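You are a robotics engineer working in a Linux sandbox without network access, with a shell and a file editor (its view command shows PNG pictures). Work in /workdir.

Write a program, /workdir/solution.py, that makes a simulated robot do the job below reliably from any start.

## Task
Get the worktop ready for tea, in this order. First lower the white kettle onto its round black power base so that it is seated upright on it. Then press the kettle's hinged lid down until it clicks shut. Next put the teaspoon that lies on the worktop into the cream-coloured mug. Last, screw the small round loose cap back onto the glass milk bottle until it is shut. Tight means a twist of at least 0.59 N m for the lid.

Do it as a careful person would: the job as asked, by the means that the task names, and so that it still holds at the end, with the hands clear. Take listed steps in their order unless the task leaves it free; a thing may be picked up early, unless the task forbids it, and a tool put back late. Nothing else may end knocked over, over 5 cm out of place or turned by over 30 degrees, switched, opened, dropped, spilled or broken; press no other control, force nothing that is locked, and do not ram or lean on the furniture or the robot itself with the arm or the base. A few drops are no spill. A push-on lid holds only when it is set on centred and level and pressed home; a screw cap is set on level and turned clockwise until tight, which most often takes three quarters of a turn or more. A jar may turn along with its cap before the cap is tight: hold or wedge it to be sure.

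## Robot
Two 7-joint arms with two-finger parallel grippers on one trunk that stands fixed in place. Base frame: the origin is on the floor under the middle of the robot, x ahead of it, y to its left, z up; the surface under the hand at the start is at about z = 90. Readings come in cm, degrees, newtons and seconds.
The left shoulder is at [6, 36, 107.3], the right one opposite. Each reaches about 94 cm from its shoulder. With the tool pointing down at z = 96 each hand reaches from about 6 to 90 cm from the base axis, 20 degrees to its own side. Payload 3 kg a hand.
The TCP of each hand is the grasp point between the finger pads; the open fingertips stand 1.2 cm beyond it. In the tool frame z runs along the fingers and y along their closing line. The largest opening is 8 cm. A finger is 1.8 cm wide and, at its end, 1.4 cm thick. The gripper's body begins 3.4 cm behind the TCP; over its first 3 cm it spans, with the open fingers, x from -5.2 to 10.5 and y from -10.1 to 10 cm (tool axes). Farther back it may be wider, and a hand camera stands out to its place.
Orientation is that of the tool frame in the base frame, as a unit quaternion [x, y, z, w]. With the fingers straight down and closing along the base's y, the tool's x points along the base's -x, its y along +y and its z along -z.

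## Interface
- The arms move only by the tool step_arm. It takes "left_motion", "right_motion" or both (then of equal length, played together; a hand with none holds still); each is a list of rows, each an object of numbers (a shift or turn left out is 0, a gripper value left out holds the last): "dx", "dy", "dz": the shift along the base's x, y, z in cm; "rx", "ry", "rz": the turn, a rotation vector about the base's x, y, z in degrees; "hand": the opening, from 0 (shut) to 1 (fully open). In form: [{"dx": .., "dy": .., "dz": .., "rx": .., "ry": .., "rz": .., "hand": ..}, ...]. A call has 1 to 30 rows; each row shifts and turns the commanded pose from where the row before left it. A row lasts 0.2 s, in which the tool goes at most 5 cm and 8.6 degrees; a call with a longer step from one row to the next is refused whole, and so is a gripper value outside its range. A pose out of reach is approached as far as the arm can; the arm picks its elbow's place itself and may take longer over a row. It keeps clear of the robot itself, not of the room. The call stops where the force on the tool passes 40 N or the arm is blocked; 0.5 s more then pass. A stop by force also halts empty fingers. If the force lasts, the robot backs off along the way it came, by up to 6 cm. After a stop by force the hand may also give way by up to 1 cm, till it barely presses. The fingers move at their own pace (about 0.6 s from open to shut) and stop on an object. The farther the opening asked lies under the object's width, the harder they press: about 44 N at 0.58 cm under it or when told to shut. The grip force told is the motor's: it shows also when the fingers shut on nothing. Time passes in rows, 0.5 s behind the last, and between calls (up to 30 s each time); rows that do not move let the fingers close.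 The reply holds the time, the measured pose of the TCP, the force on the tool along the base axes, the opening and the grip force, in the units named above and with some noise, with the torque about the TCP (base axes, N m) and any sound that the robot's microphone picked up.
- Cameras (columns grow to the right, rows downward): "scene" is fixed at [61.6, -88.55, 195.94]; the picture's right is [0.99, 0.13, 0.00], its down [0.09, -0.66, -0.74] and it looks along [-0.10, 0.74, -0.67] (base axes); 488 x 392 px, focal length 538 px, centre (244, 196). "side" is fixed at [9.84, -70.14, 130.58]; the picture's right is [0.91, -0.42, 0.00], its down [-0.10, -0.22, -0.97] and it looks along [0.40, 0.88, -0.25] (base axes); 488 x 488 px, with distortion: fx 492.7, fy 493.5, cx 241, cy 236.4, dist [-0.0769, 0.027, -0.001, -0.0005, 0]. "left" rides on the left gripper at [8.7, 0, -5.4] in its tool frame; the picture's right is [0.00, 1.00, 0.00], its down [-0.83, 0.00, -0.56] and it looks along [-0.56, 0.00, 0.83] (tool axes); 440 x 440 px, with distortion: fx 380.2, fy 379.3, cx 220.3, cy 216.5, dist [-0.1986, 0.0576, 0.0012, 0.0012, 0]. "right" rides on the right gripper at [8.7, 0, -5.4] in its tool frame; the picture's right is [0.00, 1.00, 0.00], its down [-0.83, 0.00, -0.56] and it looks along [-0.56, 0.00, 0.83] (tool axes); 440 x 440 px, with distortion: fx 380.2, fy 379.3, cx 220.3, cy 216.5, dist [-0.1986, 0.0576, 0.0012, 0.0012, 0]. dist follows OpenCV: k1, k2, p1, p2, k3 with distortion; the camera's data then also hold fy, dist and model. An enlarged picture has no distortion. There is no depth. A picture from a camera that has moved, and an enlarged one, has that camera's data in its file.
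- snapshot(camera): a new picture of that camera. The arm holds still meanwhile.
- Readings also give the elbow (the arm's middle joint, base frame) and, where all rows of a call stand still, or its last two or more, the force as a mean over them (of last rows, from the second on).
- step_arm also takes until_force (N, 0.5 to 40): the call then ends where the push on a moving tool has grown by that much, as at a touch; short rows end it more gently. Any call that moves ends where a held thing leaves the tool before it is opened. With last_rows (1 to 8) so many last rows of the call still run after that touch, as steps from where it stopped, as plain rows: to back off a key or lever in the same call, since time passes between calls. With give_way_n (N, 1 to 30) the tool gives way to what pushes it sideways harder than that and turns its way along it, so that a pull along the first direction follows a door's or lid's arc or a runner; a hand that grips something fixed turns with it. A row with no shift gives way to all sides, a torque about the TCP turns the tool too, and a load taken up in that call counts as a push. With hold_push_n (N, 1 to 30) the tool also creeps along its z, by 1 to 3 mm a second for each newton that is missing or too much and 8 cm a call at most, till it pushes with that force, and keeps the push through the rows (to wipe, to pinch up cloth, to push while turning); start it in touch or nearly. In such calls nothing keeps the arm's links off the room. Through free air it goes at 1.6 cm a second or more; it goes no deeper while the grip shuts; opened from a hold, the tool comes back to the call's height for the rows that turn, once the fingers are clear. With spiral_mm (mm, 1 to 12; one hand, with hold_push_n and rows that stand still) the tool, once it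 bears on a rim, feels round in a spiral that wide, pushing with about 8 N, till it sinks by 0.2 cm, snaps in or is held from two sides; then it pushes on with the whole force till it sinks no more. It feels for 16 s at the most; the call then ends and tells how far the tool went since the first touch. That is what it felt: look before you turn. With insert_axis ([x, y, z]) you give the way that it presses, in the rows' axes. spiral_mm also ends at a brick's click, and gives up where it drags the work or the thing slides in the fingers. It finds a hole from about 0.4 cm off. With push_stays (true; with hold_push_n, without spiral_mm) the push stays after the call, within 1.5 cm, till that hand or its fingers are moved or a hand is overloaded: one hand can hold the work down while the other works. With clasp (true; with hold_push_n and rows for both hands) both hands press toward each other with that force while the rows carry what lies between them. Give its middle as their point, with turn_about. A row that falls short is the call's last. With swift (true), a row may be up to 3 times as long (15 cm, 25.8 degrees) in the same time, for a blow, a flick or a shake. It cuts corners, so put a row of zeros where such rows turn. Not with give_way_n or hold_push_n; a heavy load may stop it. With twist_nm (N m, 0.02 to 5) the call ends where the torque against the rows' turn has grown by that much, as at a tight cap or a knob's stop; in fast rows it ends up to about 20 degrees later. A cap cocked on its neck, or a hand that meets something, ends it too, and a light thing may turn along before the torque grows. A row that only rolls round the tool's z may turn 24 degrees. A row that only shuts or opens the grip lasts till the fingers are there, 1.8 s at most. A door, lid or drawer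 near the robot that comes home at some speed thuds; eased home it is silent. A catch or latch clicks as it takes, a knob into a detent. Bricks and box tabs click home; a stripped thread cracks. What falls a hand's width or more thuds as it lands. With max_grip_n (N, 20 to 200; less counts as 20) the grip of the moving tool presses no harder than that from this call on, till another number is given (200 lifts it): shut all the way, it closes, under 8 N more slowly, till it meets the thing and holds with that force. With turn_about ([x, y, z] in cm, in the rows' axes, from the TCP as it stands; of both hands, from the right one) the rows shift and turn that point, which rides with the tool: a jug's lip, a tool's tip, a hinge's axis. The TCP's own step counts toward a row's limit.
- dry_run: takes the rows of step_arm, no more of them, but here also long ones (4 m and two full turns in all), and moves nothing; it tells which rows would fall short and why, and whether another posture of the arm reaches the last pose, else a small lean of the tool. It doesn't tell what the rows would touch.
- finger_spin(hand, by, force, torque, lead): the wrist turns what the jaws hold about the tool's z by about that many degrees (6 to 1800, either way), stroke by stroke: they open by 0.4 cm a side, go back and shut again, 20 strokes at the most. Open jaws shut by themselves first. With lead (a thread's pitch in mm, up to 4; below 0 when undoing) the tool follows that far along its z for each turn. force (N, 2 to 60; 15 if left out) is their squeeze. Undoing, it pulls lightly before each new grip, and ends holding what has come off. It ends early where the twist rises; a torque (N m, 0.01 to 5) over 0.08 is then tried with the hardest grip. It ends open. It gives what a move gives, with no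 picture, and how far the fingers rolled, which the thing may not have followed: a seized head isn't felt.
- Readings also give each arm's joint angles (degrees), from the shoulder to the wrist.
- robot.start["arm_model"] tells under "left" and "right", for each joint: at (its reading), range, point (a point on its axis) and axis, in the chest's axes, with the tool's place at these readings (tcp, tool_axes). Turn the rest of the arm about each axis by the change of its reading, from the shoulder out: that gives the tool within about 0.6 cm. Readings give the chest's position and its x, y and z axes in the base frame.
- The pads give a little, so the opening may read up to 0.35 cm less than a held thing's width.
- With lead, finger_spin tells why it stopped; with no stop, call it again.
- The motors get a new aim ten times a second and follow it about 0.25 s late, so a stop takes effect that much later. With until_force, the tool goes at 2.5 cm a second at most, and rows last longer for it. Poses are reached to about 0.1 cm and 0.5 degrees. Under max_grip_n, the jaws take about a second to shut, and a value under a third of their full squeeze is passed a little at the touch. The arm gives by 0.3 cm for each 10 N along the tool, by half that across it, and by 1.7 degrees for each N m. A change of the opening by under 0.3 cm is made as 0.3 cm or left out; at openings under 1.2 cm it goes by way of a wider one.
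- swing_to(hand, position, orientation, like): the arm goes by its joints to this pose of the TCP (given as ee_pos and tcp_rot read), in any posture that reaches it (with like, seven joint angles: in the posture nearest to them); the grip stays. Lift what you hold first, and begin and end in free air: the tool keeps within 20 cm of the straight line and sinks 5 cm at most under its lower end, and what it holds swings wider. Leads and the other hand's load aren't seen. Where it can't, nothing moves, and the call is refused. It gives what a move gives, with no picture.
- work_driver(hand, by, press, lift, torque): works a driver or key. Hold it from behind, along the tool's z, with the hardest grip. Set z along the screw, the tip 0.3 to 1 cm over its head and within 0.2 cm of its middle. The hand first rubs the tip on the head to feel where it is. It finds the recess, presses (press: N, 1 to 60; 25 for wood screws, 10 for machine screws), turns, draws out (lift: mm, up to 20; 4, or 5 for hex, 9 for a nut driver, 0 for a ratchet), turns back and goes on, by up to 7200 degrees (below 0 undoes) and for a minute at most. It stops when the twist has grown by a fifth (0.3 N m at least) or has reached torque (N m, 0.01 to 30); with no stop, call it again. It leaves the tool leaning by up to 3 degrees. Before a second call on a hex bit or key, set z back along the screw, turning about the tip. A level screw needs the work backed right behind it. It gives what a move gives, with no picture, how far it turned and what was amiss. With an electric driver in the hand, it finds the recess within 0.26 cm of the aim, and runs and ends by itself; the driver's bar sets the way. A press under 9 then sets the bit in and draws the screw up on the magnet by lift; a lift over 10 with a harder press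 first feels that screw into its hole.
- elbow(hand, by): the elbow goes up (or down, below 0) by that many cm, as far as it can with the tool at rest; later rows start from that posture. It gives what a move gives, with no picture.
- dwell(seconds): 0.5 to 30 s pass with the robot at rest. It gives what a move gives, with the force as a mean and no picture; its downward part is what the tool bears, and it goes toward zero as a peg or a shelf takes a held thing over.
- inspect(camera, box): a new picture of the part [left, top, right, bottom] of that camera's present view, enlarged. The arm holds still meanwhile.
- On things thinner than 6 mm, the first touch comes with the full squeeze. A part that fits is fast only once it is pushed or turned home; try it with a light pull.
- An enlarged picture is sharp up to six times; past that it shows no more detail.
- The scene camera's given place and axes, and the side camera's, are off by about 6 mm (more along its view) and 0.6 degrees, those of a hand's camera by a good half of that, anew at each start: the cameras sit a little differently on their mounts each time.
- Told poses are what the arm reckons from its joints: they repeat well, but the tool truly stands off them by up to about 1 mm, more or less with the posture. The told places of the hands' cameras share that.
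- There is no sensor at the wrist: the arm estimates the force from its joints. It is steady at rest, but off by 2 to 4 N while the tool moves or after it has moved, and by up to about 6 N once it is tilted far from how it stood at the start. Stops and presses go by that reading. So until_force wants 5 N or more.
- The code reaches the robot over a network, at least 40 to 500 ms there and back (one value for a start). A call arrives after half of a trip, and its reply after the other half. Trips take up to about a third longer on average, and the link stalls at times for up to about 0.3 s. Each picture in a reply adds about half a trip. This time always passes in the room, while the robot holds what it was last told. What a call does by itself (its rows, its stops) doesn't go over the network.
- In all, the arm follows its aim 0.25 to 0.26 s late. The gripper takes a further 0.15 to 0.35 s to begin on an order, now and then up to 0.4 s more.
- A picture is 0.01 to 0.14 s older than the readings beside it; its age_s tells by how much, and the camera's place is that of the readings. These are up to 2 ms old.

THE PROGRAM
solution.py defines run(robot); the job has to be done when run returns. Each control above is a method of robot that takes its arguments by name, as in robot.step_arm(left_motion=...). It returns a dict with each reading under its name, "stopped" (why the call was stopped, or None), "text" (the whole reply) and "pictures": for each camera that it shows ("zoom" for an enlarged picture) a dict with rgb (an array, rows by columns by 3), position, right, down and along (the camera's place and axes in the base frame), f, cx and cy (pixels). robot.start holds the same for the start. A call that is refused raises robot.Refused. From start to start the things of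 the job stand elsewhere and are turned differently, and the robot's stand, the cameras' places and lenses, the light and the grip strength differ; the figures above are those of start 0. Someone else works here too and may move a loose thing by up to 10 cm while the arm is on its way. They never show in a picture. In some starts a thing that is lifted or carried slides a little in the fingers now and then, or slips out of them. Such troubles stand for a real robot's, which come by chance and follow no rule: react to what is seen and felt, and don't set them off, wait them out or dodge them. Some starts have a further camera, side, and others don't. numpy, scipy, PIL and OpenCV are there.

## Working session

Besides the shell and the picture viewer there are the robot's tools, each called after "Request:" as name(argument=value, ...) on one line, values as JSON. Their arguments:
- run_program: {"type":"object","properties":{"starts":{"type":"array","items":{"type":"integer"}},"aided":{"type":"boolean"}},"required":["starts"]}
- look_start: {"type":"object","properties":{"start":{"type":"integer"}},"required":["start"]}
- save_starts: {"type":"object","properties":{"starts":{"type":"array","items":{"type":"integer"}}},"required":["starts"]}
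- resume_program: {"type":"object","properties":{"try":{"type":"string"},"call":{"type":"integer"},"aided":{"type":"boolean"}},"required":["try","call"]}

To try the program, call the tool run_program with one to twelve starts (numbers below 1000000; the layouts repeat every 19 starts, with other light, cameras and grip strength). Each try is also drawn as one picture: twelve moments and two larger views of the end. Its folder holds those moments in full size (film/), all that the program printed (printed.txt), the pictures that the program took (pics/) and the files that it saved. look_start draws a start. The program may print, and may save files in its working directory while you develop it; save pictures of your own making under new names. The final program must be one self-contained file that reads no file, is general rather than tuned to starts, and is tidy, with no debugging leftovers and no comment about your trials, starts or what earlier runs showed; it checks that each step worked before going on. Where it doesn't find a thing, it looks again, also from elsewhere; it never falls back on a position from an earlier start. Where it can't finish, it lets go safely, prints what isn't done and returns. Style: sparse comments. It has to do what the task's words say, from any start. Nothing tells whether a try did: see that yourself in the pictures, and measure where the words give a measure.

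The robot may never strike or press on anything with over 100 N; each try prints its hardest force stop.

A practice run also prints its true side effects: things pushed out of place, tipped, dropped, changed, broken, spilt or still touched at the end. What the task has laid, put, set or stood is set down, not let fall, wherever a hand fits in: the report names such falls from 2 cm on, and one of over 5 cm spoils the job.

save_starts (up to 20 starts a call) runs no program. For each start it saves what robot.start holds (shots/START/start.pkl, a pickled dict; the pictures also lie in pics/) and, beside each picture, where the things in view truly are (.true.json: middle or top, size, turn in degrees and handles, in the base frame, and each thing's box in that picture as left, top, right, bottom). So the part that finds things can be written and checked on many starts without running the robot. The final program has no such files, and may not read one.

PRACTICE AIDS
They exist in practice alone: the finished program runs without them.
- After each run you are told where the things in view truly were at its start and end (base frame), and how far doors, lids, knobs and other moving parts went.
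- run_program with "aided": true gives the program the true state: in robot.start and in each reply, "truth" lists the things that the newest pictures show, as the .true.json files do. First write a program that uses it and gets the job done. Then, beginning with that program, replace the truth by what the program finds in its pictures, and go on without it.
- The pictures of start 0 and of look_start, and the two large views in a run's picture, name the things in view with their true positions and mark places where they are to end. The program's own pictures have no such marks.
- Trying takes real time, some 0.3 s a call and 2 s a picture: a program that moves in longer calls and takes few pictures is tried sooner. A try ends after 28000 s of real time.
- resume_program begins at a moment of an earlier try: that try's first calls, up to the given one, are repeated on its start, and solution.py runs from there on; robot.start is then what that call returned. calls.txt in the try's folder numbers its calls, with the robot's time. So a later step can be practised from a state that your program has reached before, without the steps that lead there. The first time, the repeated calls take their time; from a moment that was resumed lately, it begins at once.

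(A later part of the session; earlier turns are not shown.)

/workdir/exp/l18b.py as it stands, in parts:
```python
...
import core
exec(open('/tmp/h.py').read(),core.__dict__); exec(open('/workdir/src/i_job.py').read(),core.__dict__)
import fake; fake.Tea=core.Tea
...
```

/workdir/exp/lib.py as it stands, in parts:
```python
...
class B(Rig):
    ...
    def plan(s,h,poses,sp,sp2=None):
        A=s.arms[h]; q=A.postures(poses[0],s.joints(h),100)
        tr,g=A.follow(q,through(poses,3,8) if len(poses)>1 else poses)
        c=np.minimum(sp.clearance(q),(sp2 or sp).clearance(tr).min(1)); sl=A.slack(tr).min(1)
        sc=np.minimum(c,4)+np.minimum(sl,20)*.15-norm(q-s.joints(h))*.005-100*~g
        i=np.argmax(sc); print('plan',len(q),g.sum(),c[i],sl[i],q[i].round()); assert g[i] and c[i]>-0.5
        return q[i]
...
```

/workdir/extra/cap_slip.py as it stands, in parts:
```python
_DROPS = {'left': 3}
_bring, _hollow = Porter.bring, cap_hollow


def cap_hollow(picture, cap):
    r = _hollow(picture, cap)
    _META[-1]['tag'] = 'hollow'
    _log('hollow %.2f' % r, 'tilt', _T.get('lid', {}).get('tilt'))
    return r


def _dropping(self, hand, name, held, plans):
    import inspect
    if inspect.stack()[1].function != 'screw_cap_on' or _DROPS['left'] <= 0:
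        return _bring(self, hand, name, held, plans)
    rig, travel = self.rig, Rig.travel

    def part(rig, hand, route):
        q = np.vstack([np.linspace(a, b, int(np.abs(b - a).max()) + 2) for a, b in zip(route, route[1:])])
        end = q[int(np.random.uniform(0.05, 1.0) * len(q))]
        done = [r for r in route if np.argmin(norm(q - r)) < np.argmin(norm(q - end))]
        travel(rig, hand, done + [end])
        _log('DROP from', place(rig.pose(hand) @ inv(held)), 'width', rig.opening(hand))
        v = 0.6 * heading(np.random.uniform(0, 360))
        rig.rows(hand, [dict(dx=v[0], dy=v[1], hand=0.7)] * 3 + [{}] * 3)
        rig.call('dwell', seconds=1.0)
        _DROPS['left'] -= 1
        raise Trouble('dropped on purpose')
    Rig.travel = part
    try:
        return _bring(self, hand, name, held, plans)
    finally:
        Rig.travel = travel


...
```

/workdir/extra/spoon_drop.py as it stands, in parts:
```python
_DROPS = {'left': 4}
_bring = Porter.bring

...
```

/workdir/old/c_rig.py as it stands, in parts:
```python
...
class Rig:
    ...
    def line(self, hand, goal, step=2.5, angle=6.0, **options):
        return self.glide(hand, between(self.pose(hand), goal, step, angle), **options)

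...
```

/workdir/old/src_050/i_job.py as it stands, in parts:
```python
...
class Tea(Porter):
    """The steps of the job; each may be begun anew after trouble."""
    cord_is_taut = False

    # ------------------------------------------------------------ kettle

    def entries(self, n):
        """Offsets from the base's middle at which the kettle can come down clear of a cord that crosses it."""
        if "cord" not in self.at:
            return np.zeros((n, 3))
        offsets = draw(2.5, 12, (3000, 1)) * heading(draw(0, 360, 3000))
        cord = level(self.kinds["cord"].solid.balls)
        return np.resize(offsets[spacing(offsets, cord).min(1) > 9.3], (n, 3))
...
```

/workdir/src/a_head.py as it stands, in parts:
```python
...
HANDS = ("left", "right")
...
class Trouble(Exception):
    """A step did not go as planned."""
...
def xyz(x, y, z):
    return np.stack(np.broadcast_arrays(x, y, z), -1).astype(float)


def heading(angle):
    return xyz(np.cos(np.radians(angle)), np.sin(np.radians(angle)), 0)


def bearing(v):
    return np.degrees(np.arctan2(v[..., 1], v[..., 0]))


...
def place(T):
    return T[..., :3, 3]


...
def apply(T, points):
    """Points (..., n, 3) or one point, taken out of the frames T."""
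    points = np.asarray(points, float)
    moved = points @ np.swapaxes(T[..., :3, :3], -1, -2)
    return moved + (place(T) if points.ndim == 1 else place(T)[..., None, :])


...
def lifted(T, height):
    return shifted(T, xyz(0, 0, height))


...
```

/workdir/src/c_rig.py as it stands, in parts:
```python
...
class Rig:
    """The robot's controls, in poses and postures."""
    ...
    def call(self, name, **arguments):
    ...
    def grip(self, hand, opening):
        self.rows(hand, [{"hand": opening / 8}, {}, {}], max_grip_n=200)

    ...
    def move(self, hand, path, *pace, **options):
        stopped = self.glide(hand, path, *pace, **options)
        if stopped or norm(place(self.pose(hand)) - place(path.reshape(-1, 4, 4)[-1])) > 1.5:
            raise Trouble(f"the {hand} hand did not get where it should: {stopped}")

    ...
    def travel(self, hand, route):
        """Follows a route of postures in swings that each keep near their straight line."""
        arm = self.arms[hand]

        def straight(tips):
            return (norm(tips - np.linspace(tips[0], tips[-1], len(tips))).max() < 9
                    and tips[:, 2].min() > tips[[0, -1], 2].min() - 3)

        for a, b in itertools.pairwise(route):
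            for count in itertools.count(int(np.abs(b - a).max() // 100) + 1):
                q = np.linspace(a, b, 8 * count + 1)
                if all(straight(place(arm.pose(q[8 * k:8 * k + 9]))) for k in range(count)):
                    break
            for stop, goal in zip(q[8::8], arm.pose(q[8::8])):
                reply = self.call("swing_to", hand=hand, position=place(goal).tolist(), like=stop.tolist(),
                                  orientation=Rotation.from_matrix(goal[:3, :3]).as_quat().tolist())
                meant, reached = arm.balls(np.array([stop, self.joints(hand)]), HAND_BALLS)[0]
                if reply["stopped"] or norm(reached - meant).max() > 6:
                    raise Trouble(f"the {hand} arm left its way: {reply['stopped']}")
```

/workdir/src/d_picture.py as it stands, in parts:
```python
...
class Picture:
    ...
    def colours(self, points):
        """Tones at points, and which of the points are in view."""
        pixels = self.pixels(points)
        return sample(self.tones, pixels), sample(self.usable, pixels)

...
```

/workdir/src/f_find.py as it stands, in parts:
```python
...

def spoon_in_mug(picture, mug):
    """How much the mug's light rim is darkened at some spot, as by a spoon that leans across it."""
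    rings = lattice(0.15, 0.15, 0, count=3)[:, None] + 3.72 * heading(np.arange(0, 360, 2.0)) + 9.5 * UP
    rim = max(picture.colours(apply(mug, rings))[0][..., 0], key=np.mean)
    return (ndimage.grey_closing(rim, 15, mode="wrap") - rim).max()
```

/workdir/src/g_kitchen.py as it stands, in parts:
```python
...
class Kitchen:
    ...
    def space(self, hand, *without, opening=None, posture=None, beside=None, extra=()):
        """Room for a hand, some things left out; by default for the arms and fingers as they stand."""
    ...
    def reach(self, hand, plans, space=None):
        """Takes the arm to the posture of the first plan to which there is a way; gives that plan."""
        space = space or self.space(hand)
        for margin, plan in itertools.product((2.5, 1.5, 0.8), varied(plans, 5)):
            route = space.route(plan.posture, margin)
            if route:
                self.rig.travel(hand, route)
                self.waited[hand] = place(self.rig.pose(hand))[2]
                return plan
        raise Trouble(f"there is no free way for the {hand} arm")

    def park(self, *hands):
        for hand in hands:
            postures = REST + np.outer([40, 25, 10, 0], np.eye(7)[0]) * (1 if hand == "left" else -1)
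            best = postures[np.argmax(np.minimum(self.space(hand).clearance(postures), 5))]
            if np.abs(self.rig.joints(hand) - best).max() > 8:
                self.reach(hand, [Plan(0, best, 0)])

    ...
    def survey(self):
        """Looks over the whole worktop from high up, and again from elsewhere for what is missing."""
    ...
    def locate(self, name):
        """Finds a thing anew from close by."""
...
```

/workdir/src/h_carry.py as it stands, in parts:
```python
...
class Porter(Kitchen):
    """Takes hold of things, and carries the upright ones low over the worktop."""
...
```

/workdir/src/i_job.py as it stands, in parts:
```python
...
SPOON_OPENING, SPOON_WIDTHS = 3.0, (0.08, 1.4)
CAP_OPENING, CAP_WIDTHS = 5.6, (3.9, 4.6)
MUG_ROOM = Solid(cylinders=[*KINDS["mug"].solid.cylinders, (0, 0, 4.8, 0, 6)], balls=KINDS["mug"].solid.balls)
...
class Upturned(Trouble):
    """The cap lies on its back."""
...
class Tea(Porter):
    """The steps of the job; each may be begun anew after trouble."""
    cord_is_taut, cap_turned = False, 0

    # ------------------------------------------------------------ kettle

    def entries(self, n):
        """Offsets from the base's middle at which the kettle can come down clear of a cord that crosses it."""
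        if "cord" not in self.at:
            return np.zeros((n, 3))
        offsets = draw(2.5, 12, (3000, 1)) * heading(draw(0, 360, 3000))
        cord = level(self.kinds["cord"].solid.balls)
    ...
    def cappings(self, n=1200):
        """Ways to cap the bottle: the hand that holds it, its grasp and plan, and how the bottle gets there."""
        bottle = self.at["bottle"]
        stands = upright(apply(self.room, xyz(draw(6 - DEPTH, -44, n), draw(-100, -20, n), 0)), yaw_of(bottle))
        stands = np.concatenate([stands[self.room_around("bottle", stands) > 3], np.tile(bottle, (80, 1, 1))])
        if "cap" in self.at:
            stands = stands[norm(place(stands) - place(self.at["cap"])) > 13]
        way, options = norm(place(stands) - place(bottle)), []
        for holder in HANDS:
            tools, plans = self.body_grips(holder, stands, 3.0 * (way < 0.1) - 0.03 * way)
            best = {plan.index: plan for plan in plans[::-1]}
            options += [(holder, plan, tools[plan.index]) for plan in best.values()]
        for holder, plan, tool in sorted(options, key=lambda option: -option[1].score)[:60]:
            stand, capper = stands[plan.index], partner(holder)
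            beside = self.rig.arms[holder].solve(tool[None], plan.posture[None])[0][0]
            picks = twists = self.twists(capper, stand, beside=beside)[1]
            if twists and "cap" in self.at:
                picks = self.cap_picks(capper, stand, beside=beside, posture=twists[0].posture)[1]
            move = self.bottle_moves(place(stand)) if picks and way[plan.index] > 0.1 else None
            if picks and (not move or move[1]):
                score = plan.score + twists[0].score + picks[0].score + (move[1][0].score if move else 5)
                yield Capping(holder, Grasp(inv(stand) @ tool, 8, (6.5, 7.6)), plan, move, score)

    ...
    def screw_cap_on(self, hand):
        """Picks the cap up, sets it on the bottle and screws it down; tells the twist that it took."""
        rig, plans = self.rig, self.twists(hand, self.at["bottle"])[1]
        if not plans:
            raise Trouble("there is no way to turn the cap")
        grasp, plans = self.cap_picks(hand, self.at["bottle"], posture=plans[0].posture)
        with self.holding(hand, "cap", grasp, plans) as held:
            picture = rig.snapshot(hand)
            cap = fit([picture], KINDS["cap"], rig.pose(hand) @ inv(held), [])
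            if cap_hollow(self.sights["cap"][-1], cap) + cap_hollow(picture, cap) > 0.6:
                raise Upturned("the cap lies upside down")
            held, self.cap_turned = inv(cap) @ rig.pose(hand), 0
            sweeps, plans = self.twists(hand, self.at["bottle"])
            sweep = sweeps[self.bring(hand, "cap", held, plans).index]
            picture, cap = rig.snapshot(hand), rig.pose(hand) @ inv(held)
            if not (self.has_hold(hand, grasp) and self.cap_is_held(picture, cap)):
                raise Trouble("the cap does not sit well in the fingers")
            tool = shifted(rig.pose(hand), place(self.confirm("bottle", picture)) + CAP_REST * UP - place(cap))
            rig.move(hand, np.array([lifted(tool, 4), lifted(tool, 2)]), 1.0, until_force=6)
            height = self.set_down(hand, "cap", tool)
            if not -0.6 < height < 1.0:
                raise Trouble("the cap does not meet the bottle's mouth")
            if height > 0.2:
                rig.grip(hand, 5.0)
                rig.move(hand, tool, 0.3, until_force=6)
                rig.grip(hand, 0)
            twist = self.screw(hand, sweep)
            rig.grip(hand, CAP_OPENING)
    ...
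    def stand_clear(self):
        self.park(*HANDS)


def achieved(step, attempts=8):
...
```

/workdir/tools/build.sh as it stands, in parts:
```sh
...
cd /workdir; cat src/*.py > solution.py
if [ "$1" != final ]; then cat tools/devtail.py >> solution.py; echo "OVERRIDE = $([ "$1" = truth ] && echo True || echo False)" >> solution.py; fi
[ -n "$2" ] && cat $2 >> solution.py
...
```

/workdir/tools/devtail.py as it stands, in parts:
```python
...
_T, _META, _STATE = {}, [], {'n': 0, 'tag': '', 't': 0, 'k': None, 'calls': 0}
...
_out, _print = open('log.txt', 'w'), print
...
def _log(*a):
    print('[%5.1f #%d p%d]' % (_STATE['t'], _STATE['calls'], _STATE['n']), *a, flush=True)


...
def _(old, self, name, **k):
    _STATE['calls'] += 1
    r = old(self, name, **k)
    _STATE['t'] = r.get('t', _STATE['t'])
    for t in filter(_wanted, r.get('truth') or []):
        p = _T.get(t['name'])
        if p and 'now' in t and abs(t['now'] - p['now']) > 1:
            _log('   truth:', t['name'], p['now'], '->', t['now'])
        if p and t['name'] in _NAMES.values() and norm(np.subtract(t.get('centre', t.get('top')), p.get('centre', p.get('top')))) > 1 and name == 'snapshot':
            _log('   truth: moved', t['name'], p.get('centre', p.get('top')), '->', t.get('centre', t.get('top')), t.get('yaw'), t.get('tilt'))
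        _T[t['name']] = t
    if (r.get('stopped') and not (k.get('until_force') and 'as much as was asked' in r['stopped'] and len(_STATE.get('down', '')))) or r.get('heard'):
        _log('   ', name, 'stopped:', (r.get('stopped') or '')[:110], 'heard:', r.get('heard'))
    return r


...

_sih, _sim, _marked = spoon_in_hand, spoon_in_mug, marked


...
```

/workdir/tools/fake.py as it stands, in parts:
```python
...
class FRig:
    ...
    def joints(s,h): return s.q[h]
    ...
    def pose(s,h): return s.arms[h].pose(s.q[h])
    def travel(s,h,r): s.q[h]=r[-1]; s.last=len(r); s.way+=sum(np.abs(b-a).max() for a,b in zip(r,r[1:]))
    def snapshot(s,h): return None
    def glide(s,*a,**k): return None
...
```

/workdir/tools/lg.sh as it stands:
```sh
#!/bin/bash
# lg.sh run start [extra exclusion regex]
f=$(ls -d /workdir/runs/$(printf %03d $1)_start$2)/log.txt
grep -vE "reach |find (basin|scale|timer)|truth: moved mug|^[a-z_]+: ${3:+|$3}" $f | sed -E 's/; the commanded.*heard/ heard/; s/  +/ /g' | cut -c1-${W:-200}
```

```bash
cd /workdir; python3 - <<'E'
def sub(path, old, new):
    s=open(path).read(); assert s.count(old)==1,(path,old[:60],s.count(old)); open(path,'w').write(s.replace(old,new))
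J='src/i_job.py'
s=open('src/f_find.py').read(); a=s.index('def cap_hollow('); b=s.index('def spoon_in_mug(')
s=s[:a]+'''def cap_streaks(picture, cap):
    """How streaky a gripped cap looks where its top is smooth and its inner wall is not."""
    far = heading(bearing(apply(inv(cap), picture.eye)) + np.arange(130, 231, 3.0))
    tones = picture.colours(apply(cap, 2.0 * far + xyz(0, 0, [[0.2], [0.4], [0.6], [0.8]])))[0]
    return np.abs(np.diff(tones[..., 0], 2)).mean()


'''+s[b:]
open('src/f_find.py','w').write(s)
sub(J,'''            if cap_hollow(self.sights["cap"][-1], cap) + cap_hollow(picture, cap) > 0.6:
                raise Upturned("the cap lies upside down")
            held, self.cap_turned = inv(cap) @ rig.pose(hand), 0
''','''            if cap_streaks(picture, cap) > 0.105:
                raise Upturned("the cap lies upside down")
            held = inv(cap) @ rig.pose(hand)
''')
sub(J,'''            rig.move(hand, np.array([lifted(tool, 4), lifted(tool, 2)]), 1.0, until_force=6)
''','''            self.cap_turned = 0
            rig.move(hand, np.array([lifted(tool, 4), lifted(tool, 2)]), 1.0, until_force=6)
''')
sub(J,'''    cord_is_taut, cap_turned = False, 0
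''','''    cord_is_taut = False
    cap_turned = None  # by how much, once it has been set on the bottle
''')
sub(J,'''        if "cap" in self.at:
            self.locate("cap")
        self.locate("bottle")''','''        if "cap" in self.at or self.cap_turned is None:
            self.cap_turned = None
            self.locate("cap")
        self.locate("bottle")''')
sub(J,'5.6, (3.9, 4.6)','5.6, (4.0, 4.6)')
sub('src/c_rig.py','''        """Follows a route of postures in swings that each keep near their straight line."""''',
 '''        """Follows a route of postures in swings that keep near their straight lines; tells whether all were taken."""''')
sub('src/c_rig.py','''                reply = self.call("swing_to", hand=hand, position=place(goal).tolist(), like=stop.tolist(),
                                  orientation=Rotation.from_matrix(goal[:3, :3]).as_quat().tolist())
''','''                try:
                    reply = self.call("swing_to", hand=hand, position=place(goal).tolist(), like=stop.tolist(),
                                      orientation=Rotation.from_matrix(goal[:3, :3]).as_quat().tolist())
                except Trouble:
                    return False
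''')
sub('src/c_rig.py','''arm left its way: {reply['stopped']}")
''','''arm left its way: {reply['stopped']}")
        return True
''')
sub('src/g_kitchen.py','''            route = space.route(plan.posture, margin)
            if route:
                self.rig.travel(hand, route)
''','''            space.posture = self.rig.joints(hand)
            route = space.route(plan.posture, margin)
            if route and self.rig.travel(hand, route):
''')
sub('tools/devtail.py','''    r = old(self, name, **k)
    _STATE['t']''','''    try:
        r = old(self, name, **k)
    except Trouble as e:
        _log('REFUSED', e, np.round(k.get('like', 0)), np.round(k.get('position', 0)), 'from', self.joints('left').round(), self.joints('right').round())
        raise
    _STATE['t']''')
sub('tools/devtail.py','''_sih, _sim, _marked = spoon_in_hand, spoon_in_mug, marked
''','''_sih, _sim, _marked, _streaks = spoon_in_hand, spoon_in_mug, marked, cap_streaks


def cap_streaks(picture, cap):
    r = _streaks(picture, cap)
    _META[-1]['tag'] = 'hollow'
    _log('streaks %.3f' % r, 'tilt', _T.get('lid', {}).get('tilt'))
    return r
''')
sub('tools/fake.py','''for a,b in zip(r,r[1:]))
''','''for a,b in zip(r,r[1:])); return True
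''')
s=open('extra/cap_slip.py').read(); a=s.index('def cap_hollow'); b=s.index('def _dropping')
s=(s[:a]+s[b:]).replace('_bring, _hollow = Porter.bring, cap_hollow','_bring = Porter.bring'); open('extra/cap_slip.py','w').write(s)
E
cat > extra/shifts.py <<'E'


_ONCE = {'screw': 1}
_roll = Rig.roll


def _failing(self, hand, angle, pace, **k):
    _ONCE['sum'] = _ONCE.get('sum', 0) + abs(angle)
    if _ONCE['screw'] and _ONCE['sum'] > _ONCE['at']:
        _ONCE['screw'] = 0
        self.grip(hand, CAP_OPENING)
        raise Trouble('interrupted on purpose')
    return _roll(self, hand, angle, pace, **k)


Rig.roll = _failing


def _run(robot):
    np.random.seed(int(1000 * abs(robot.start['left_ee_pos'][0] + robot.start['right_joint angles'][2])) % 99991)
    _ONCE['at'] = np.random.choice([0, 100, 250, 400])
    tea = Tea(Rig(robot))
    tea.survey()
    for name, free in (('spoon', tea.free_spoon), ('spoon', tea.free_spoon), ('cap', tea.free_cap), ('cap', tea.free_cap)):
        try:
            tea.locate(name)
            tea.park(*HANDS)
            free()
        except Trouble as e:
            _print('free', name, e)
    _print('result', achieved(tea.put_spoon), achieved(tea.cap_bottle), achieved(tea.return_bottle), _ONCE)
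    tea.stand_clear()
E
tools/build.sh dev extra/shifts.py
```

```text
2296 solution.py
```

Request:
run_program(starts=[102,105,107,116,120], aided=true)

```text
start 102: the program ran to its end; ended at 1216 s after 597 calls; force stops 0; side effects: none; picture: runs/051_start102/film.png
truly, at the start (base frame, cm): kettle middle [50.7, 22.4, 99.8], turned -176.0 degrees; kettle base top [98.9, 45.3, 91.7], turned -55.0 degrees; kettle lid middle [48.5, 22.1, 115.6], turned to 81.8 degrees (shut 0.0, open 82.0); teaspoon middle [61.8, -24.2, 90.7], turned -166.0 degrees; mug middle [49.9, -2.9, 94.7], turned -38.0 degrees; glass milk bottle middle [74.6, -8.1, 99.4], turned 72.0 degrees
truly, at the end (base frame, cm): kettle middle [50.7, 22.4, 99.8], turned -176.0 degrees; kettle base top [98.9, 45.3, 91.7], turned -55.0 degrees; kettle lid middle [48.5, 22.1, 115.6], turned to 81.8 degrees (shut 0.0, open 82.0); teaspoon middle [47.7, 0.0, 97.0], turned -71.0 degrees; mug middle [49.9, -2.9, 94.7], turned -38.0 degrees; glass milk bottle middle [75.0, -7.6, 99.4], turned 70.0 degrees
truly, parts that move: kettle lid turns from 0 (shut) to 82 (open) degrees: 81.8 at the start, 81.8 to 81.8 on the way, 81.8 at the end; kitchen scale tare button slides from 0 (shut) to 2 (open) mm: -0 at the start, -0 to -0 on the way, -0 at the end; top drawer slides from 0 (shut) to 475 (open) mm: 0 at the start, 0 to 0 on the way, 0 at the end; second drawer slides from 0 (shut) to 475 (open) mm: 0 at the start, 0 to 0 on the way, 0 at the end; third drawer slides from 0 (shut) to 475 (open) mm: 0 at the start, 0 to 0 on the way, 0 at the end; kettle switch turns from 0 (shut) to 14 (open) degrees: 0 at the start, 0 to 0 on the way, 0 at the end; dial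 turns from 0 (shut) to 355 (open) degrees: 0 at the start, 0 to 0 on the way, 0 at the end; left crockery cupboard door turns from 0 (shut) to 108 (open) degrees: 0 at the start, 0 to 0 on the way, 0 at the end
put_spoon: the spoon does not come free
cap_bottle: the left arm left its way: None
cap_bottle: interrupted on purpose
return_bottle: the bottle slid in the fingers
return_bottle: the bottle slid in the fingers
result True True True {'screw': 0, 'at': np.int64(100), 'sum': np.int64(455)}

start 105: the program ran to its end; ended at 879 s after 436 calls; force stops 0; side effects: none; picture: runs/051_start105/film.png
truly, at the start (base frame, cm): kettle middle [48.3, 42.0, 99.8], turned -165.0 degrees; kettle base top [98.4, 28.9, 92.1], turned -109.0 degrees; kettle lid middle [46.2, 41.3, 115.6], turned to 81.8 degrees (shut 0.0, open 82.0); teaspoon middle [41.2, -16.8, 90.7], turned 80.0 degrees; mug middle [54.9, 6.9, 94.7], turned -16.0 degrees; glass milk bottle middle [53.4, -7.8, 99.4], turned -179.0 degrees
truly, at the end (base frame, cm): kettle middle [48.3, 42.0, 99.8], turned -165.0 degrees; kettle base top [98.4, 28.9, 92.1], turned -109.0 degrees; kettle lid middle [46.2, 41.3, 115.6], turned to 81.8 degrees (shut 0.0, open 82.0); teaspoon middle [55.4, 6.6, 97.2], turned 169.0 degrees; mug middle [54.9, 6.9, 94.7], turned -16.0 degrees; glass milk bottle middle [53.6, -7.7, 99.4], turned 175.0 degrees
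truly, parts that move: kettle lid turns from 0 (shut) to 82 (open) degrees: 81.8 at the start, 81.8 to 81.8 on the way, 81.8 at the end; kitchen scale tare button slides from 0 (shut) to 2 (open) mm: -0 at the start, -0 to -0 on the way, -0 at the end; top drawer slides from 0 (shut) to 475 (open) mm: 0 at the start, 0 to 0 on the way, 0 at the end; second drawer slides from 0 (shut) to 475 (open) mm: 0 at the start, 0 to 0 on the way, 0 at the end; third drawer slides from 0 (shut) to 475 (open) mm: 0 at the start, 0 to 0 on the way, 0 at the end; dial turns from 0 (shut) to 355 (open) degrees: 0 at the start, 0 to 0 on the way, 0 at the end; left crockery cupboard door turns from 0 (shut) to 108 (open) degrees: 0 at the start, 0 to 0 on the way, 0 at the end
cap_bottle: interrupted on purpose
result True True True {'screw': 0, 'at': np.int64(100), 'sum': 655}

start 107: the program ran to its end; ended at 1047 s after 515 calls; force stops 0; side effects: none; picture: runs/051_start107/film.png
truly, at the start (base frame, cm): kettle middle [56.4, 31.7, 99.8], turned 76.0 degrees; kettle base top [95.8, 41.3, 91.7], turned -33.0 degrees; kettle lid middle [56.9, 33.9, 115.6], turned to 81.8 degrees (shut 0.0, open 82.0); teaspoon middle [55.2, -5.8, 90.7], turned -173.0 degrees; mug middle [70.1, 5.6, 94.7], turned 175.0 degrees; glass milk bottle middle [78.9, -4.8, 99.4], turned 162.0 degrees; crockery cupboard light button middle [88.4, 2.0, 140.6], slid to -0.0 (shut 0.0, open 0.2)
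truly, at the end (base frame, cm): kettle middle [56.4, 31.7, 99.8], turned 76.0 degrees; kettle base top [95.8, 41.3, 91.7], turned -33.0 degrees; kettle lid middle [56.9, 33.9, 115.6], turned to 81.8 degrees (shut 0.0, open 82.0); teaspoon middle [72.8, 4.7, 96.6], turned 140.0 degrees; mug middle [70.1, 5.6, 94.7], turned 175.0 degrees; glass milk bottle middle [79.8, -4.7, 99.4], turned 163.0 degrees
truly, parts that move: kettle lid turns from 0 (shut) to 82 (open) degrees: 81.8 at the start, 81.8 to 81.8 on the way, 81.8 at the end; crockery cupboard light button slides from 0 (shut) to 2 (open) mm: -0 at the start, -0 to -0 on the way, -0 at the end; kitchen scale tare button slides from 0 (shut) to 2 (open) mm: -0 at the start, -0 to -0 on the way, -0 at the end; kettle switch turns from 0 (shut) to 14 (open) degrees: 0 at the start, 0 to 0 on the way, 0 at the end; top drawer slides from 0 (shut) to 475 (open) mm: 0 at the start, 0 to 0 on the way, 0 at the end; dial turns from 0 (shut) to 355 (open) degrees: 0 at the start, 0 to 0 on the way, 0 at the end; left crockery cupboard door turns from 0 (shut) to 108 (open) degrees: 0 at the start, 0 to 0 on the way, 0 at the end
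cap_bottle: the bottle slid in the fingers
cap_bottle: interrupted on purpose
return_bottle: the bottle slid in the fingers
result True True True {'screw': 0, 'at': np.int64(0), 'sum': 545}

start 116: the program ran to its end; ended at 1756 s after 1089 calls; force stops 1, the hardest at 40 N; side effects: none; picture: runs/051_start116/film.png
truly, at the start (base frame, cm): kettle middle [42.5, 32.9, 99.8], turned 3.0 degrees; kettle base top [92.0, 57.0, 91.7], turned -136.0 degrees; kettle lid middle [44.7, 33.1, 115.6], turned to 81.8 degrees (shut 0.0, open 82.0); teaspoon middle [42.9, 2.0, 90.7], turned -35.0 degrees; mug middle [37.7, 16.4, 94.7], turned -118.0 degrees; glass milk bottle middle [65.6, 6.2, 99.4], turned 92.0 degrees
truly, at the end (base frame, cm): kettle middle [42.5, 32.9, 99.8], turned 3.0 degrees; kettle base top [92.0, 57.0, 91.7], turned -136.0 degrees; kettle lid middle [44.7, 33.1, 115.6], turned to 81.8 degrees (shut 0.0, open 82.0); teaspoon middle [36.9, 19.4, 97.0], turned -40.0 degrees; mug middle [37.7, 16.4, 94.7], turned -118.0 degrees; glass milk bottle middle [65.9, 5.9, 99.4], turned 49.0 degrees; lid middle [65.9, 5.9, 108.5], turned 27.0 degrees
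truly, parts that move: kettle lid turns from 0 (shut) to 82 (open) degrees: 81.8 at the start, 81.8 to 81.8 on the way, 81.8 at the end; dial turns from 0 (shut) to 355 (open) degrees: 0 at the start, 0 to 0 on the way, 0 at the end; crockery cupboard light button slides from 0 (shut) to 2 (open) mm: -0 at the start, -0 to -0 on the way, -0 at the end; kettle switch turns from 0 (shut) to 14 (open) degrees: 0 at the start, 0 to 0 on the way, 0 at the end; kitchen scale tare button slides from 0 (shut) to 2 (open) mm: -0 at the start, -0 to -0 on the way, -0 at the end; top drawer slides from 0 (shut) to 475 (open) mm: 0 at the start, 0 to 0 on the way, 0 at the end; second drawer slides from 0 (shut) to 475 (open) mm: 0 at the start, 0 to 0 on the way, 0 at the end; left crockery cupboard door turns from 0 (shut) to 108 (open) degrees: 0 at the start, 0 to 0 on the way, 0 at the end
cap_bottle: interrupted on purpose
cap_bottle: the left hand did not get where it should: stopped in row 4 (left hand): the held thing 
cap_bottle: the left hand did not get where it should: stopped in row 4 (left hand): the held thing 
cap_bottle: the left hand did not get where it should: stopped in row 4 (left hand): the held thing 
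cap_bottle: the left hand did not get where it should: stopped in row 3 (left hand): the held thing 
cap_bottle: the left hand did not get where it should: stopped in row 2 (left hand): the held thing 
cap_bottle: the left hand did not get where it should: stopped in row 4 (left hand): the held thing 
cap_bottle: the left hand did not get where it should: stopped in row 4 (left hand): the held thing 
result True False True {'screw': 0, 'at': np.int64(400), 'sum': np.int64(2715)}

start 120: the program ran to its end; ended at 846 s after 447 calls; force stops 0; side effects: none; picture: runs/051_start120/film.png
truly, at the start (base frame, cm): kettle middle [48.7, 37.1, 99.8], turned -27.0 degrees; kettle base top [94.9, 40.0, 91.7], turned -73.0 degrees; kettle lid middle [50.6, 36.1, 115.6], turned to 81.8 degrees (shut 0.0, open 82.0); teaspoon middle [43.7, -10.0, 90.7], turned -157.0 degrees; mug middle [55.7, 9.0, 94.7], turned -5.0 degrees; glass milk bottle middle [68.3, -1.9, 99.4], turned -151.0 degrees; crockery cupboard light button middle [83.4, -3.0, 140.6], slid to -0.0 (shut 0.0, open 0.2)
truly, at the end (base frame, cm): kettle middle [48.7, 37.1, 99.8], turned -27.0 degrees; kettle base top [94.9, 40.0, 91.7], turned -73.0 degrees; kettle lid middle [50.6, 36.1, 115.6], turned to 81.8 degrees (shut 0.0, open 82.0); teaspoon middle [53.2, 11.2, 97.0], turned -76.0 degrees; mug middle [55.6, 9.2, 94.7], turned -3.0 degrees; glass milk bottle middle [69.1, -2.1, 99.4], turned -150.0 degrees
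truly, parts that move: kettle lid turns from 0 (shut) to 82 (open) degrees: 81.8 at the start, 81.8 to 81.8 on the way, 81.8 at the end; crockery cupboard light button slides from 0 (shut) to 2 (open) mm: -0 at the start, -0 to -0 on the way, -0 at the end; kettle switch turns from 0 (shut) to 14 (open) degrees: 0 at the start, 0 to 0 on the way, 0 at the end; kitchen scale tare button slides from 0 (shut) to 2 (open) mm: -0 at the start, -0 to -0 on the way, -0 at the end; top drawer slides from 0 (shut) to 475 (open) mm: 0 at the start, 0 to 0 on the way, 0 at the end; second drawer slides from 0 (shut) to 475 (open) mm: 0 at the start, 0 to 0 on the way, 0 at the end; dial turns from 0 (shut) to 355 (open) degrees: 0 at the start, 0 to 0 on the way, 0 at the end; left crockery cupboard door turns from 0 (shut) to 108 (open) degrees: 0 at the start, 0 to 0 on the way, 0 at the end
free spoon the spoon is no longer where it was
cap_bottle: interrupted on purpose
result True True True {'screw': 0, 'at': np.int64(250), 'sum': 780}
```

```bash
cd /workdir; W=230 tools/lg.sh 51 116 'find |surveyed|sides|confirm' | awk '/streaks/{f=1} f' | head -42; echo; grep -h "screwed\|streaks\|REFUSED" runs/051_*/log.txt | cut -c1-150; grep -B4 "left its way\|does not come free" runs/051_start102/log.txt | cut -c1-200
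```

```text
[487.1 #259 p48] streaks 0.048 tilt 0
[497.3 #264 p49] cap_is_held [0.47 0.4 0.32 0.25 0.2 0.14 0.06 0.07 0.07] err [-0.02 0.06 0.07] yaw 0.0 tilt 0
[502.7 #266 p49] set_down right -0.16 [0.0, -0.2, 2.0] [-0.04, 0.18, 0.15] 4.25
[530.1 #286 p49] twists 15 5 1 16 6 19 9 7 3 11 12 6 7 12 13 11 56 66
[538.3 #290 p49] TROUBLE interrupted on purpose
[538.3 #290 p49] ===== cap_bottle
[645.3 #360 p67] grip right 7.14 40.2 [42.84 -1.06 97.01]
[657.9 #369 p69] grip left 4.25 40.0 [ 42.78 -0.66 109.49]
[680.8 #385 p69] step_arm stopped: stopped in row 4 (left hand): the held thing left the tool heard: None
[680.8 #385 p69] twists 45 59 61 74 54 44 51 80 37 65 26 75 47 13 10
[688.6 #389 p69] TROUBLE the left hand did not get where it should: stopped in row 4 (left hand): the held thing left the tool; the commanded pose is now the measured one
[688.6 #389 p69] ===== cap_bottle
[797.7 #458 p87] grip right 7.02 40.0 [42.17 -1.33 96.97]
[810.2 #467 p89] grip left 4.25 40.1 [ 42.81 -1.39 109.42]
[833.6 #484 p89] step_arm stopped: stopped in row 4 (left hand): the held thing left the tool heard: None
[833.6 #484 p89] twists 34 38 69 44 24 59 37 81 42 52 15 57 55 40 42 -18
[841.5 #488 p89] TROUBLE the left hand did not get where it should: stopped in row 4 (left hand): the held thing left the tool; the commanded pose is now the measured one
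[841.5 #488 p89] ===== cap_bottle
[950.3 #560 p107] grip right 7.1 40.5 [43.33 -1.76 96.57]
[962.5 #569 p109] grip left 4.21 39.9 [ 43.27 -1.23 109.41]
[1000.6 #591 p109] grip left 4.29 39.6 [ 42.71 -0.81 109.09]
[1013.1 #599 p109] step_arm stopped: stopped in row 4 (left hand): the held thing left the tool heard: None
[1013.1 #599 p109] twists 59 55 49 77 38 68 38 67 30 76 55 54 51 32 85 63 15 -3 28 35 78 46 71 49 16
[1020.9 #603 p109] TROUBLE the left hand did not get where it should: stopped in row 4 (left hand): the held thing left the tool; the commanded pose is now the measured one
[1020.9 #603 p109] ===== cap_bottle
[1110.2 #663 p125] REFUSED swing_to was refused: it found no way there; nothing moved [ 6. -17. 71. 148. -99. 101. -24.] [ 35. -1. 118.] from [ 39. -32. 1. 105. 0. 100. -0.] [-15. -24. 34. 127. -50. 101. -12.]
[1124.7 #673 p127] grip right 7.1 40.2 [42.57 -0.44 96.77]
[1137.4 #682 p129] grip left 4.25 40.3 [ 43.15 -0.44 109.39]
[1161.1 #699 p129] step_arm stopped: stopped in row 3 (left hand): the held thing left the tool heard: None
[1161.1 #699 p129] twists 36 44 77 57 24 68 27 50 33 47 51 50 65 54 -3 14
[1169.7 #703 p129] TROUBLE the left hand did not get where it should: stopped in row 3 (left hand): the held thing left the tool; the commanded pose is now the measured one
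[1169.7 #703 p129] ===== cap_bottle
[1281.1 #773 p147] grip right 7.14 39.9 [42.42 -0.24 97.02]
[1293.9 #782 p149] grip left 4.25 40.0 [ 43.01 -0.27 109.41]
[1324.4 #804 p149] step_arm stopped: stopped in row 2 (left hand): the held thing left the tool heard: None
[1324.4 #804 p149] twists 48 30 49 30 81 44 30 35 50 60 33 70 37 38 41 43 48 36 54 26 -10
[1332.4 #808 p149] TROUBLE the left hand did not get where it should: stopped in row 2 (left hand): the held thing left the tool; the commanded pose is now the measured one
[1332.4 #808 p149] ===== cap_bottle
[1439.7 #877 p167] grip right 6.98 40.0 [42.97 -0.56 97.26]
[1452.2 #886 p169] grip left 4.25 40.5 [ 42.93 0.06 109.47]
[1468.3 #897 p169] step_arm stopped: stopped in row 4 (left hand): the held thing left the tool heard: None
[1468.3 #897 p169] twists 35 69 35 54 56 53 12 58 25 19

[694.8 #331 p61] REFUSED swing_to was refused: it found no way there; nothing moved [  77.   55.  -10.   66. -133.  104.  -60.] [ 45. -34. 120.] from 
[730.5 #351 p65] streaks 0.034 tilt 0
[953.5 #464 p86] screwed 0.90 sweep 160 [ 54.69 -39.05 108.84]
[532.7 #256 p49] streaks 0.061 tilt 0
[769.1 #383 p70] screwed 0.93 sweep 260 [ 43.35   0.06 108.8 ]
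[635.1 #300 p58] streaks 0.037 tilt 0
[735.3 #354 p70] REFUSED swing_to was refused: it found no way there; nothing moved [  19.   29.  -14.   57.  -49.   66. -127.] [ 83.  35. 135.] from 
[853.2 #418 p79] screwed 0.88 sweep 260 [ 49.23  10.87 108.79]
[487.1 #259 p48] streaks 0.048 tilt 0
[1110.2 #663 p125] REFUSED swing_to was refused: it found no way there; nothing moved [  6. -17.  71. 148. -99. 101. -24.] [ 35.  -1. 118.] from [ 39.
[498.8 #253 p47] streaks 0.038 tilt 0
[726.5 #385 p68] screwed 0.89 sweep 260 [ 43.19  19.19 108.95]
[331.6 #166 p32] confirm spoon 0.45 err [-0.01  0.01  0.  ] yaw 0.1 tilt 0
[339.5 #168 p32] set_down right -0.11 [-0.9, 0.7, -0.7] [0.06, -0.12, 0.14] 3.0
[342.2 #170 p32] grip right 0.68 45.7 [ 53.54 -37.02  91.57]
[346.5 #171 p32]     step_arm stopped: stopped in row 9 (right hand): the held thing left the tool; the commanded pose is now the measured one heard: None
[350.2 #173 p32] TROUBLE the spoon does not come free
put_spoon: the spoon does not come free
--
[535.0 #259 p52] confirm bottle 0.43 err [0.22 0.64 0.  ] yaw -0.0 tilt 0
[539.9 #261 p52] grip right 4.17 45.8 [ 74.78  -7.46 106.01]
[562.2 #272 p52] set_down right 0.04 [-1.0, -0.8, -3.5] [0.2, -0.23, -0.38] 4.17
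[567.8 #275 p52] legs [1.2 w4.17  t0] [1.3 w4.17  t0] [1.4 w4.17  t1] [1.3 w4.17  t0] [1.3 w4.17  t1] [1.3 w4.17  t0] [1.3 w4.17  t0] [1.2 w4.17  t0] [1.3 w4.17  t1] [1.3 w4.17  t0]
[577.5 #279 p52] TROUBLE the left arm left its way: None
cap_bottle: the left arm left its way: None
```

```bash
cd /workdir; for s in 120 102 107; do W=220 tools/lg.sh 51 $s 'find (kettle|base|mug|bottle)|surveyed|sides' | awk '/put_spoon/{exit} {print}' | tail -n +4 | grep -v "^\[.*find cap.*p[0-9] "; echo; done
```

```text
[ 50.8 #30 p9] find spoon 0.68 err [-0.1 -0.14 0. ] yaw -0.2 tilt 0
[ 56.4 #32 p9] carry spoon right from [ 43.6 -10.14 90. ] yaw [-157. 83.] to [47.69 -9. 90. ] entry [0. 0.] lifts [1 1 1 1 1 1 1 1 1 1 1 1] open 3.0
[ 72.8 #37 p10] confirm spoon 0.53 err [-0.09 -0.05 0. ] yaw 0.2 tilt 0
[ 78.0 #40 p11] confirm spoon -0.00 FAILED; expected err [-1.19 8.05 0.3 ] yaw -4.8 tilt 13 XXX
[ 81.9 #42 p11] legs
[ 84.8 #45 p12] find spoon 0.51 err [-0.21 -0.33 0.3 ] yaw 0.5 tilt 13
[ 90.6 #47 p12] carry spoon right from [ 44.59 -18.43 90. ] yaw [-151. -173.] to [ 47.5 -34.55 90. ] entry [0. 0.] lifts [1 1 1 1 1 1 1 1 1 1 1 1] open 3.0
[104.4 #52 p13] confirm spoon 0.45 err [-0.19 -0.3 0.3 ] yaw 0.8 tilt 13
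[108.8 #55 p14] confirm spoon 0.41 err [-0.09 -0.22 0.3 ] yaw 1.2 tilt 13
[112.7 #57 p14] set_down right -0.07 [-1.0, 0.9, 1.1] [-0.24, -0.1, 0.18] 2.99
[115.3 #59 p14] grip right 0.19 46.4 [ 45.14 -18.12 91.54]
[126.7 #65 p14] set_down right -0.04 [-1.7, 0.6, 2.2] [-0.18, 0.02, 0.19] 0.19
[132.0 #68 p14] legs [1.3 w0.19 t89] [1.3 w0.19 t89] [1.3 w0.19 t89] [1.3 w0.19 t88] [1.3 w0.19 t88]
[134.9 #71 p15] find spoon 0.56 err [-0.07 -0.18 0.1 ] yaw -0.2 tilt 5
[139.5 #74 p16] find cap 0.71 err [-0. -0.07 0. ] yaw 0.0 tilt 0
[144.7 #76 p16] carry cap right from [ 55. -17.07 90. ] yaw [ -0. -16.] to [ 49.41 -10.28 90. ] entry [0. 0.] lifts [1 1 1 1 1 1 1 1 1 1 1 1] open 5.6
[158.4 #81 p17] confirm cap 0.45 err [ 0.02 -0.01 0. ] yaw 0.0 tilt 0
[162.6 #84 p18] confirm cap 0.55 err [ 0.02 -0.01 0. ] yaw 0.0 tilt 0
[166.7 #86 p18] set_down right -0.07 [0.5, 0.7, 1.1] [-0.27, 0.12, 0.21] 5.59
[169.3 #88 p18] grip right 4.27 45.9 [ 55.08 -17.03 91.35]
[176.9 #92 p18] set_down right 0.00 [0.0, 1.6, 0.9] [-0.19, 0.02, 0.15] 4.27
[182.2 #95 p18] legs [1.3 w4.27 t0] [1.3 w4.27 t0] [1.3 w4.27 t0]
[185.7 #98 p19] find cap 0.81 err [-0.04 0.25 0. ] yaw 0.0 tilt 0
[188.6 #101 p20] find cap 0.82 err [-0.06 0.38 0. ] yaw 0.0 tilt 0
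[192.0 #102 p20] carry cap right from [49.44 -9.92 90. ] yaw [-16. 21.] to [48.51 -8.81 90. ] entry [0. 0.] lifts [1 1 1 1 1 1 1 1 1 1 1 1] open 5.6
[205.3 #107 p21] confirm cap 0.47 err [0.01 0.07 0. ] yaw 0.0 tilt 0
[209.7 #110 p22] confirm cap 0.43 err [-0.06 -0.07 0. ] yaw 0.0 tilt 0
[213.9 #112 p22] set_down right -0.07 [1.5, 1.1, -0.7] [-0.17, 0.17, 0.22] 5.56
[216.5 #114 p22] grip right 4.27 46.0 [ 49.46 -10.38 91.33]
[224.0 #118 p22] set_down right -0.01 [0.3, 0.4, 0.2] [-0.32, 0.12, 0.11] 4.27
[229.3 #121 p22] legs [1.3 w4.27 t0] [1.4 w4.27 t0] [1.2 w4.27 t0]
[232.0 #124 p23] find cap 0.64 err [ 0.12 -0.11 0. ] yaw 0.0 tilt 0

[ 50.7 #29 p9] find spoon 0.69 err [-0.04 -0.02 0. ] yaw -0.1 tilt 0
[ 57.0 #31 p9] carry spoon right from [ 61.76 -24.22 90. ] yaw [-166. -141.] to [ 51.78 -30.14 90. ] entry [0. 0.] lifts [1 1 1 1 1 1 1 1 1 1 1 1] open 3.0
[ 71.6 #36 p10] confirm spoon 0.37 err [-0.06 0.03 0. ] yaw 0.3 tilt 0
[ 77.0 #39 p11] confirm spoon 0.38 err [0.11 0.07 0. ] yaw 0.1 tilt 0
[ 81.5 #41 p11] set_down right -0.12 [0.6, 1.6, 1.0] [-0.04, 0.08, -0.08] 3.0
[ 84.4 #43 p11] grip right 0.5 46.1 [ 61.15 -24.35 91.37]
[ 94.3 #48 p11] set_down right -0.02 [-0.6, -0.1, 0.4] [0.2, -0.16, -0.1] 0.5
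[ 99.7 #51 p11] legs [1.3 w0.50 t1] [1.3 w0.50 t1] [1.3 w0.50 t1] [1.3 w0.50 t1]
[103.0 #54 p12] find spoon 0.73 err [-0.08 -0.08 0. ] yaw 0.3 tilt 0
[107.5 #57 p13] find spoon 0.65 err [-0. 0. 0.] yaw 0.6 tilt 0
[111.9 #58 p13] carry spoon right from [ 51.7 -30.3 90. ] yaw [-139. -92.] to [ 53.39 -40.48 90. ] entry [0. 0.] lifts [1 1 1 1 1 1 1 1 1 1 1 1] open 3.0
[123.5 #62 p14] confirm spoon 0.45 err [-0.08 -0.07 0. ] yaw 0.5 tilt 0
[128.2 #65 p15] confirm spoon 0.40 err [0.02 0.02 0. ] yaw 0.3 tilt 0
[132.7 #67 p15] set_down right -0.11 [0.2, -1.0, 0.7] [0.25, -0.05, -0.01] 3.0
[135.7 #69 p15] grip right 0.47 46.0 [ 51.59 -30.38 91.46]
[145.4 #74 p15] set_down right -0.03 [0.5, -0.5, -0.3] [0.08, -0.04, 0.03] 0.47
[150.9 #77 p15] legs [1.3 w0.47 t1] [1.2 w0.47 t1] [1.3 w0.47 t1] [1.4 w0.47 t1]
[154.0 #80 p16] find spoon 0.60 err [0.02 0.03 0. ] yaw 0.4 tilt 0
[158.8 #83 p17] find cap 0.82 err [ 0.15 -0.1 0. ] yaw 0.0 tilt 0
[164.1 #85 p17] carry cap right from [ 60.15 -17.1 90. ] yaw [ -0. -25.] to [ 56.22 -25.48 90. ] entry [0. 0.] lifts [1 1 1 1 1 1 1 1 1 1 1 1] open 5.6
[177.6 #90 p18] confirm cap 0.50 err [ 0.03 -0.02 0. ] yaw 0.0 tilt 0
[182.3 #93 p19] confirm cap 0.56 err [-0.03 0.01 0. ] yaw 0.0 tilt 0
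[186.6 #95 p19] set_down right -0.11 [0.0, -1.4, -0.3] [0.36, -0.07, 0.06] 5.58
[189.4 #97 p19] grip right 4.22 46.1 [ 59.98 -16.94 91.41]
[197.3 #101 p19] set_down right -0.03 [-0.5, -1.4, 1.2] [0.13, -0.14, -0.05] 4.2
[202.8 #104 p19] legs [1.3 w4.22 t0] [1.3 w4.22 t0] [1.3 w4.22 t0]
[205.7 #107 p20] find cap 0.79 err [-0.07 0.21 0. ] yaw 0.0 tilt 0
[209.2 #110 p21] find cap 0.83 err [0.08 0.17 0. ] yaw 0.0 tilt 0
[213.0 #111 p21] carry cap right from [ 56.38 -25.33 90. ] yaw [-24. -18.] to [ 58.96 -18.13 90. ] entry [0. 0.] lifts [1 1 1 1 1 1 1 1 1 1 1 1] open 5.6
[226.7 #116 p22] confirm cap 0.55 err [0.01 0.15 0. ] yaw 0.0 tilt 0
[232.1 #119 p23] confirm cap 0.55 err [-0. 0.12 0. ] yaw 0.0 tilt 0
[236.6 #121 p23] set_down right -0.12 [-1.9, -0.5, -0.4] [0.23, -0.31, 0.06] 5.6
[239.9 #123 p23] grip right 4.2 46.4 [ 56.31 -25.38 91.32]
[247.5 #127 p23] set_down right -0.05 [-0.2, -0.3, 0.3] [0.2, -0.09, -0.02] 4.2
[252.9 #130 p23] legs [1.2 w4.20 t0] [1.3 w4.20 t0] [1.3 w4.20 t0]
[256.2 #133 p24] find cap 0.80 err [-0.04 0.12 0. ] yaw 0.0 tilt 0

[ 48.3 #28 p9] find spoon 0.59 err [-0.06 0.06 0. ] yaw -0.3 tilt 0
[ 54.0 #30 p9] carry spoon right from [55.14 -5.74 90. ] yaw [-173. -138.] to [52.98 -6.45 90. ] entry [0. 0.] lifts [1 1 1 1 1 1 1 1 1 1 1 1] open 3.0
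[ 69.0 #35 p10] confirm spoon 0.36 err [-0.07 0.07 0. ] yaw -0.4 tilt 0
[ 73.7 #38 p11] confirm spoon 0.48 err [-0.06 0.07 0. ] yaw 0.3 tilt 0
[ 78.1 #40 p11] set_down right -0.06 [-1.2, -0.6, 0.1] [0.09, -0.09, 0.07] 3.02
[ 81.0 #42 p11] grip right 0.42 44.7 [54.02 -5.87 91.4 ]
[ 89.1 #46 p11] set_down right -0.03 [0.0, -1.1, 2.1] [0.07, 0.06, 0.09] 0.42
[ 94.6 #49 p11] legs [1.3 w0.42 t8] [1.3 w0.42 t7] [1.3 w0.42 t7]
[ 97.8 #52 p12] find spoon 0.67 err [-0.1 0.22 0.1 ] yaw -0.3 tilt 5
[102.1 #55 p13] find spoon 0.72 err [-0.14 0.17 0.1 ] yaw -0.3 tilt 5
[107.7 #57 p13] carry spoon right from [53.06 -6.43 90. ] yaw [-140. -153.] to [52.65 -4.37 90. ] entry [0. 0.] lifts [1 1 1 1 1 1 1 1 1 1 1 1] open 3.0
[122.1 #62 p14] confirm spoon 0.58 err [-0.14 0.13 0.1 ] yaw 0.1 tilt 5
[127.5 #65 p15] confirm spoon 0.46 err [-0.25 -0.01 0.1 ] yaw -0.1 tilt 5
[131.9 #67 p15] set_down right -0.08 [1.9, 0.6, 0.9] [0.05, 0.27, -0.03] 3.02
[134.6 #69 p15] grip right 0.42 45.0 [51.95 -7.41 91.61]
[140.4 #72 p15] set_down right 0.00 [1.1, -0.4, 0.2] [0.02, 0.2, -0.05] 0.42
[145.9 #75 p15] legs [1.3 w0.42 t20] [1.3 w0.42 t20]
[148.9 #78 p16] find spoon 0.63 err [-0.12 -0.01 0.4 ] yaw -1.2 tilt 18
[153.3 #81 p17] find cap 0.77 err [-0.1 0.12 0. ] yaw 0.0 tilt 0
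[159.4 #83 p17] carry cap right from [ 59.9 -11.88 90. ] yaw [ -0. -22.] to [ 56.18 -20.91 90. ] entry [0. 0.] lifts [1 1 1 1 1 1 1 1 1 1 1 1] open 5.6
[171.9 #88 p18] confirm cap 0.55 err [-0.13 -0.03 0. ] yaw 0.0 tilt 0
[176.5 #91 p19] confirm cap 0.53 err [-0.12 -0.04 0. ] yaw 0.0 tilt 0
[180.7 #93 p19] set_down right -0.06 [-2.7, -0.2, 2.2] [0.06, -0.24, 0.01] 5.63
[184.8 #95 p19] grip right 4.23 45.1 [ 59.81 -12.09 91.41]
[194.4 #100 p19] set_down right 0.00 [-0.5, 0.1, 1.6] [0.04, -0.09, 0.0] 4.23
[199.9 #103 p19] legs [1.3 w4.23 t0] [1.4 w4.23 t0] [1.2 w4.23 t0] [1.3 w4.23 t0]
[203.2 #106 p20] find cap 0.76 err [-0.11 -0.02 0. ] yaw 0.0 tilt 0
[206.6 #109 p21] find cap 0.80 err [-0.12 -0.04 0. ] yaw 0.0 tilt 0
[210.6 #110 p21] carry cap right from [ 56.08 -20.94 90. ] yaw [-22. -59.] to [ 52.48 -17.19 90. ] entry [0. 0.] lifts [1 1 1 1 1 1 1 1 1 1 1 1] open 5.6
[222.8 #115 p22] confirm cap 0.57 err [-0.12 0.01 0. ] yaw 0.0 tilt 0
[227.4 #118 p23] confirm cap 0.55 err [-0.12 0.01 0. ] yaw 0.0 tilt 0
[231.7 #120 p23] set_down right -0.09 [-1.0, 0.1, 0.6] [0.07, -0.08, 0.07] 5.63
[234.5 #122 p23] grip right 4.23 44.5 [ 56.13 -20.86 91.42]
[242.0 #126 p23] set_down right 0.35 [-0.1, -1.0, 0.9] [0.11, 0.0, -0.02] 4.2
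[248.2 #129 p23] legs [1.3 w4.23 t0] [1.3 w4.20 t6] [1.3 w4.20 t6]
[251.1 #132 p24] find cap 0.65 err [-0.01 0.12 0. ] yaw 0.0 tilt 0
```

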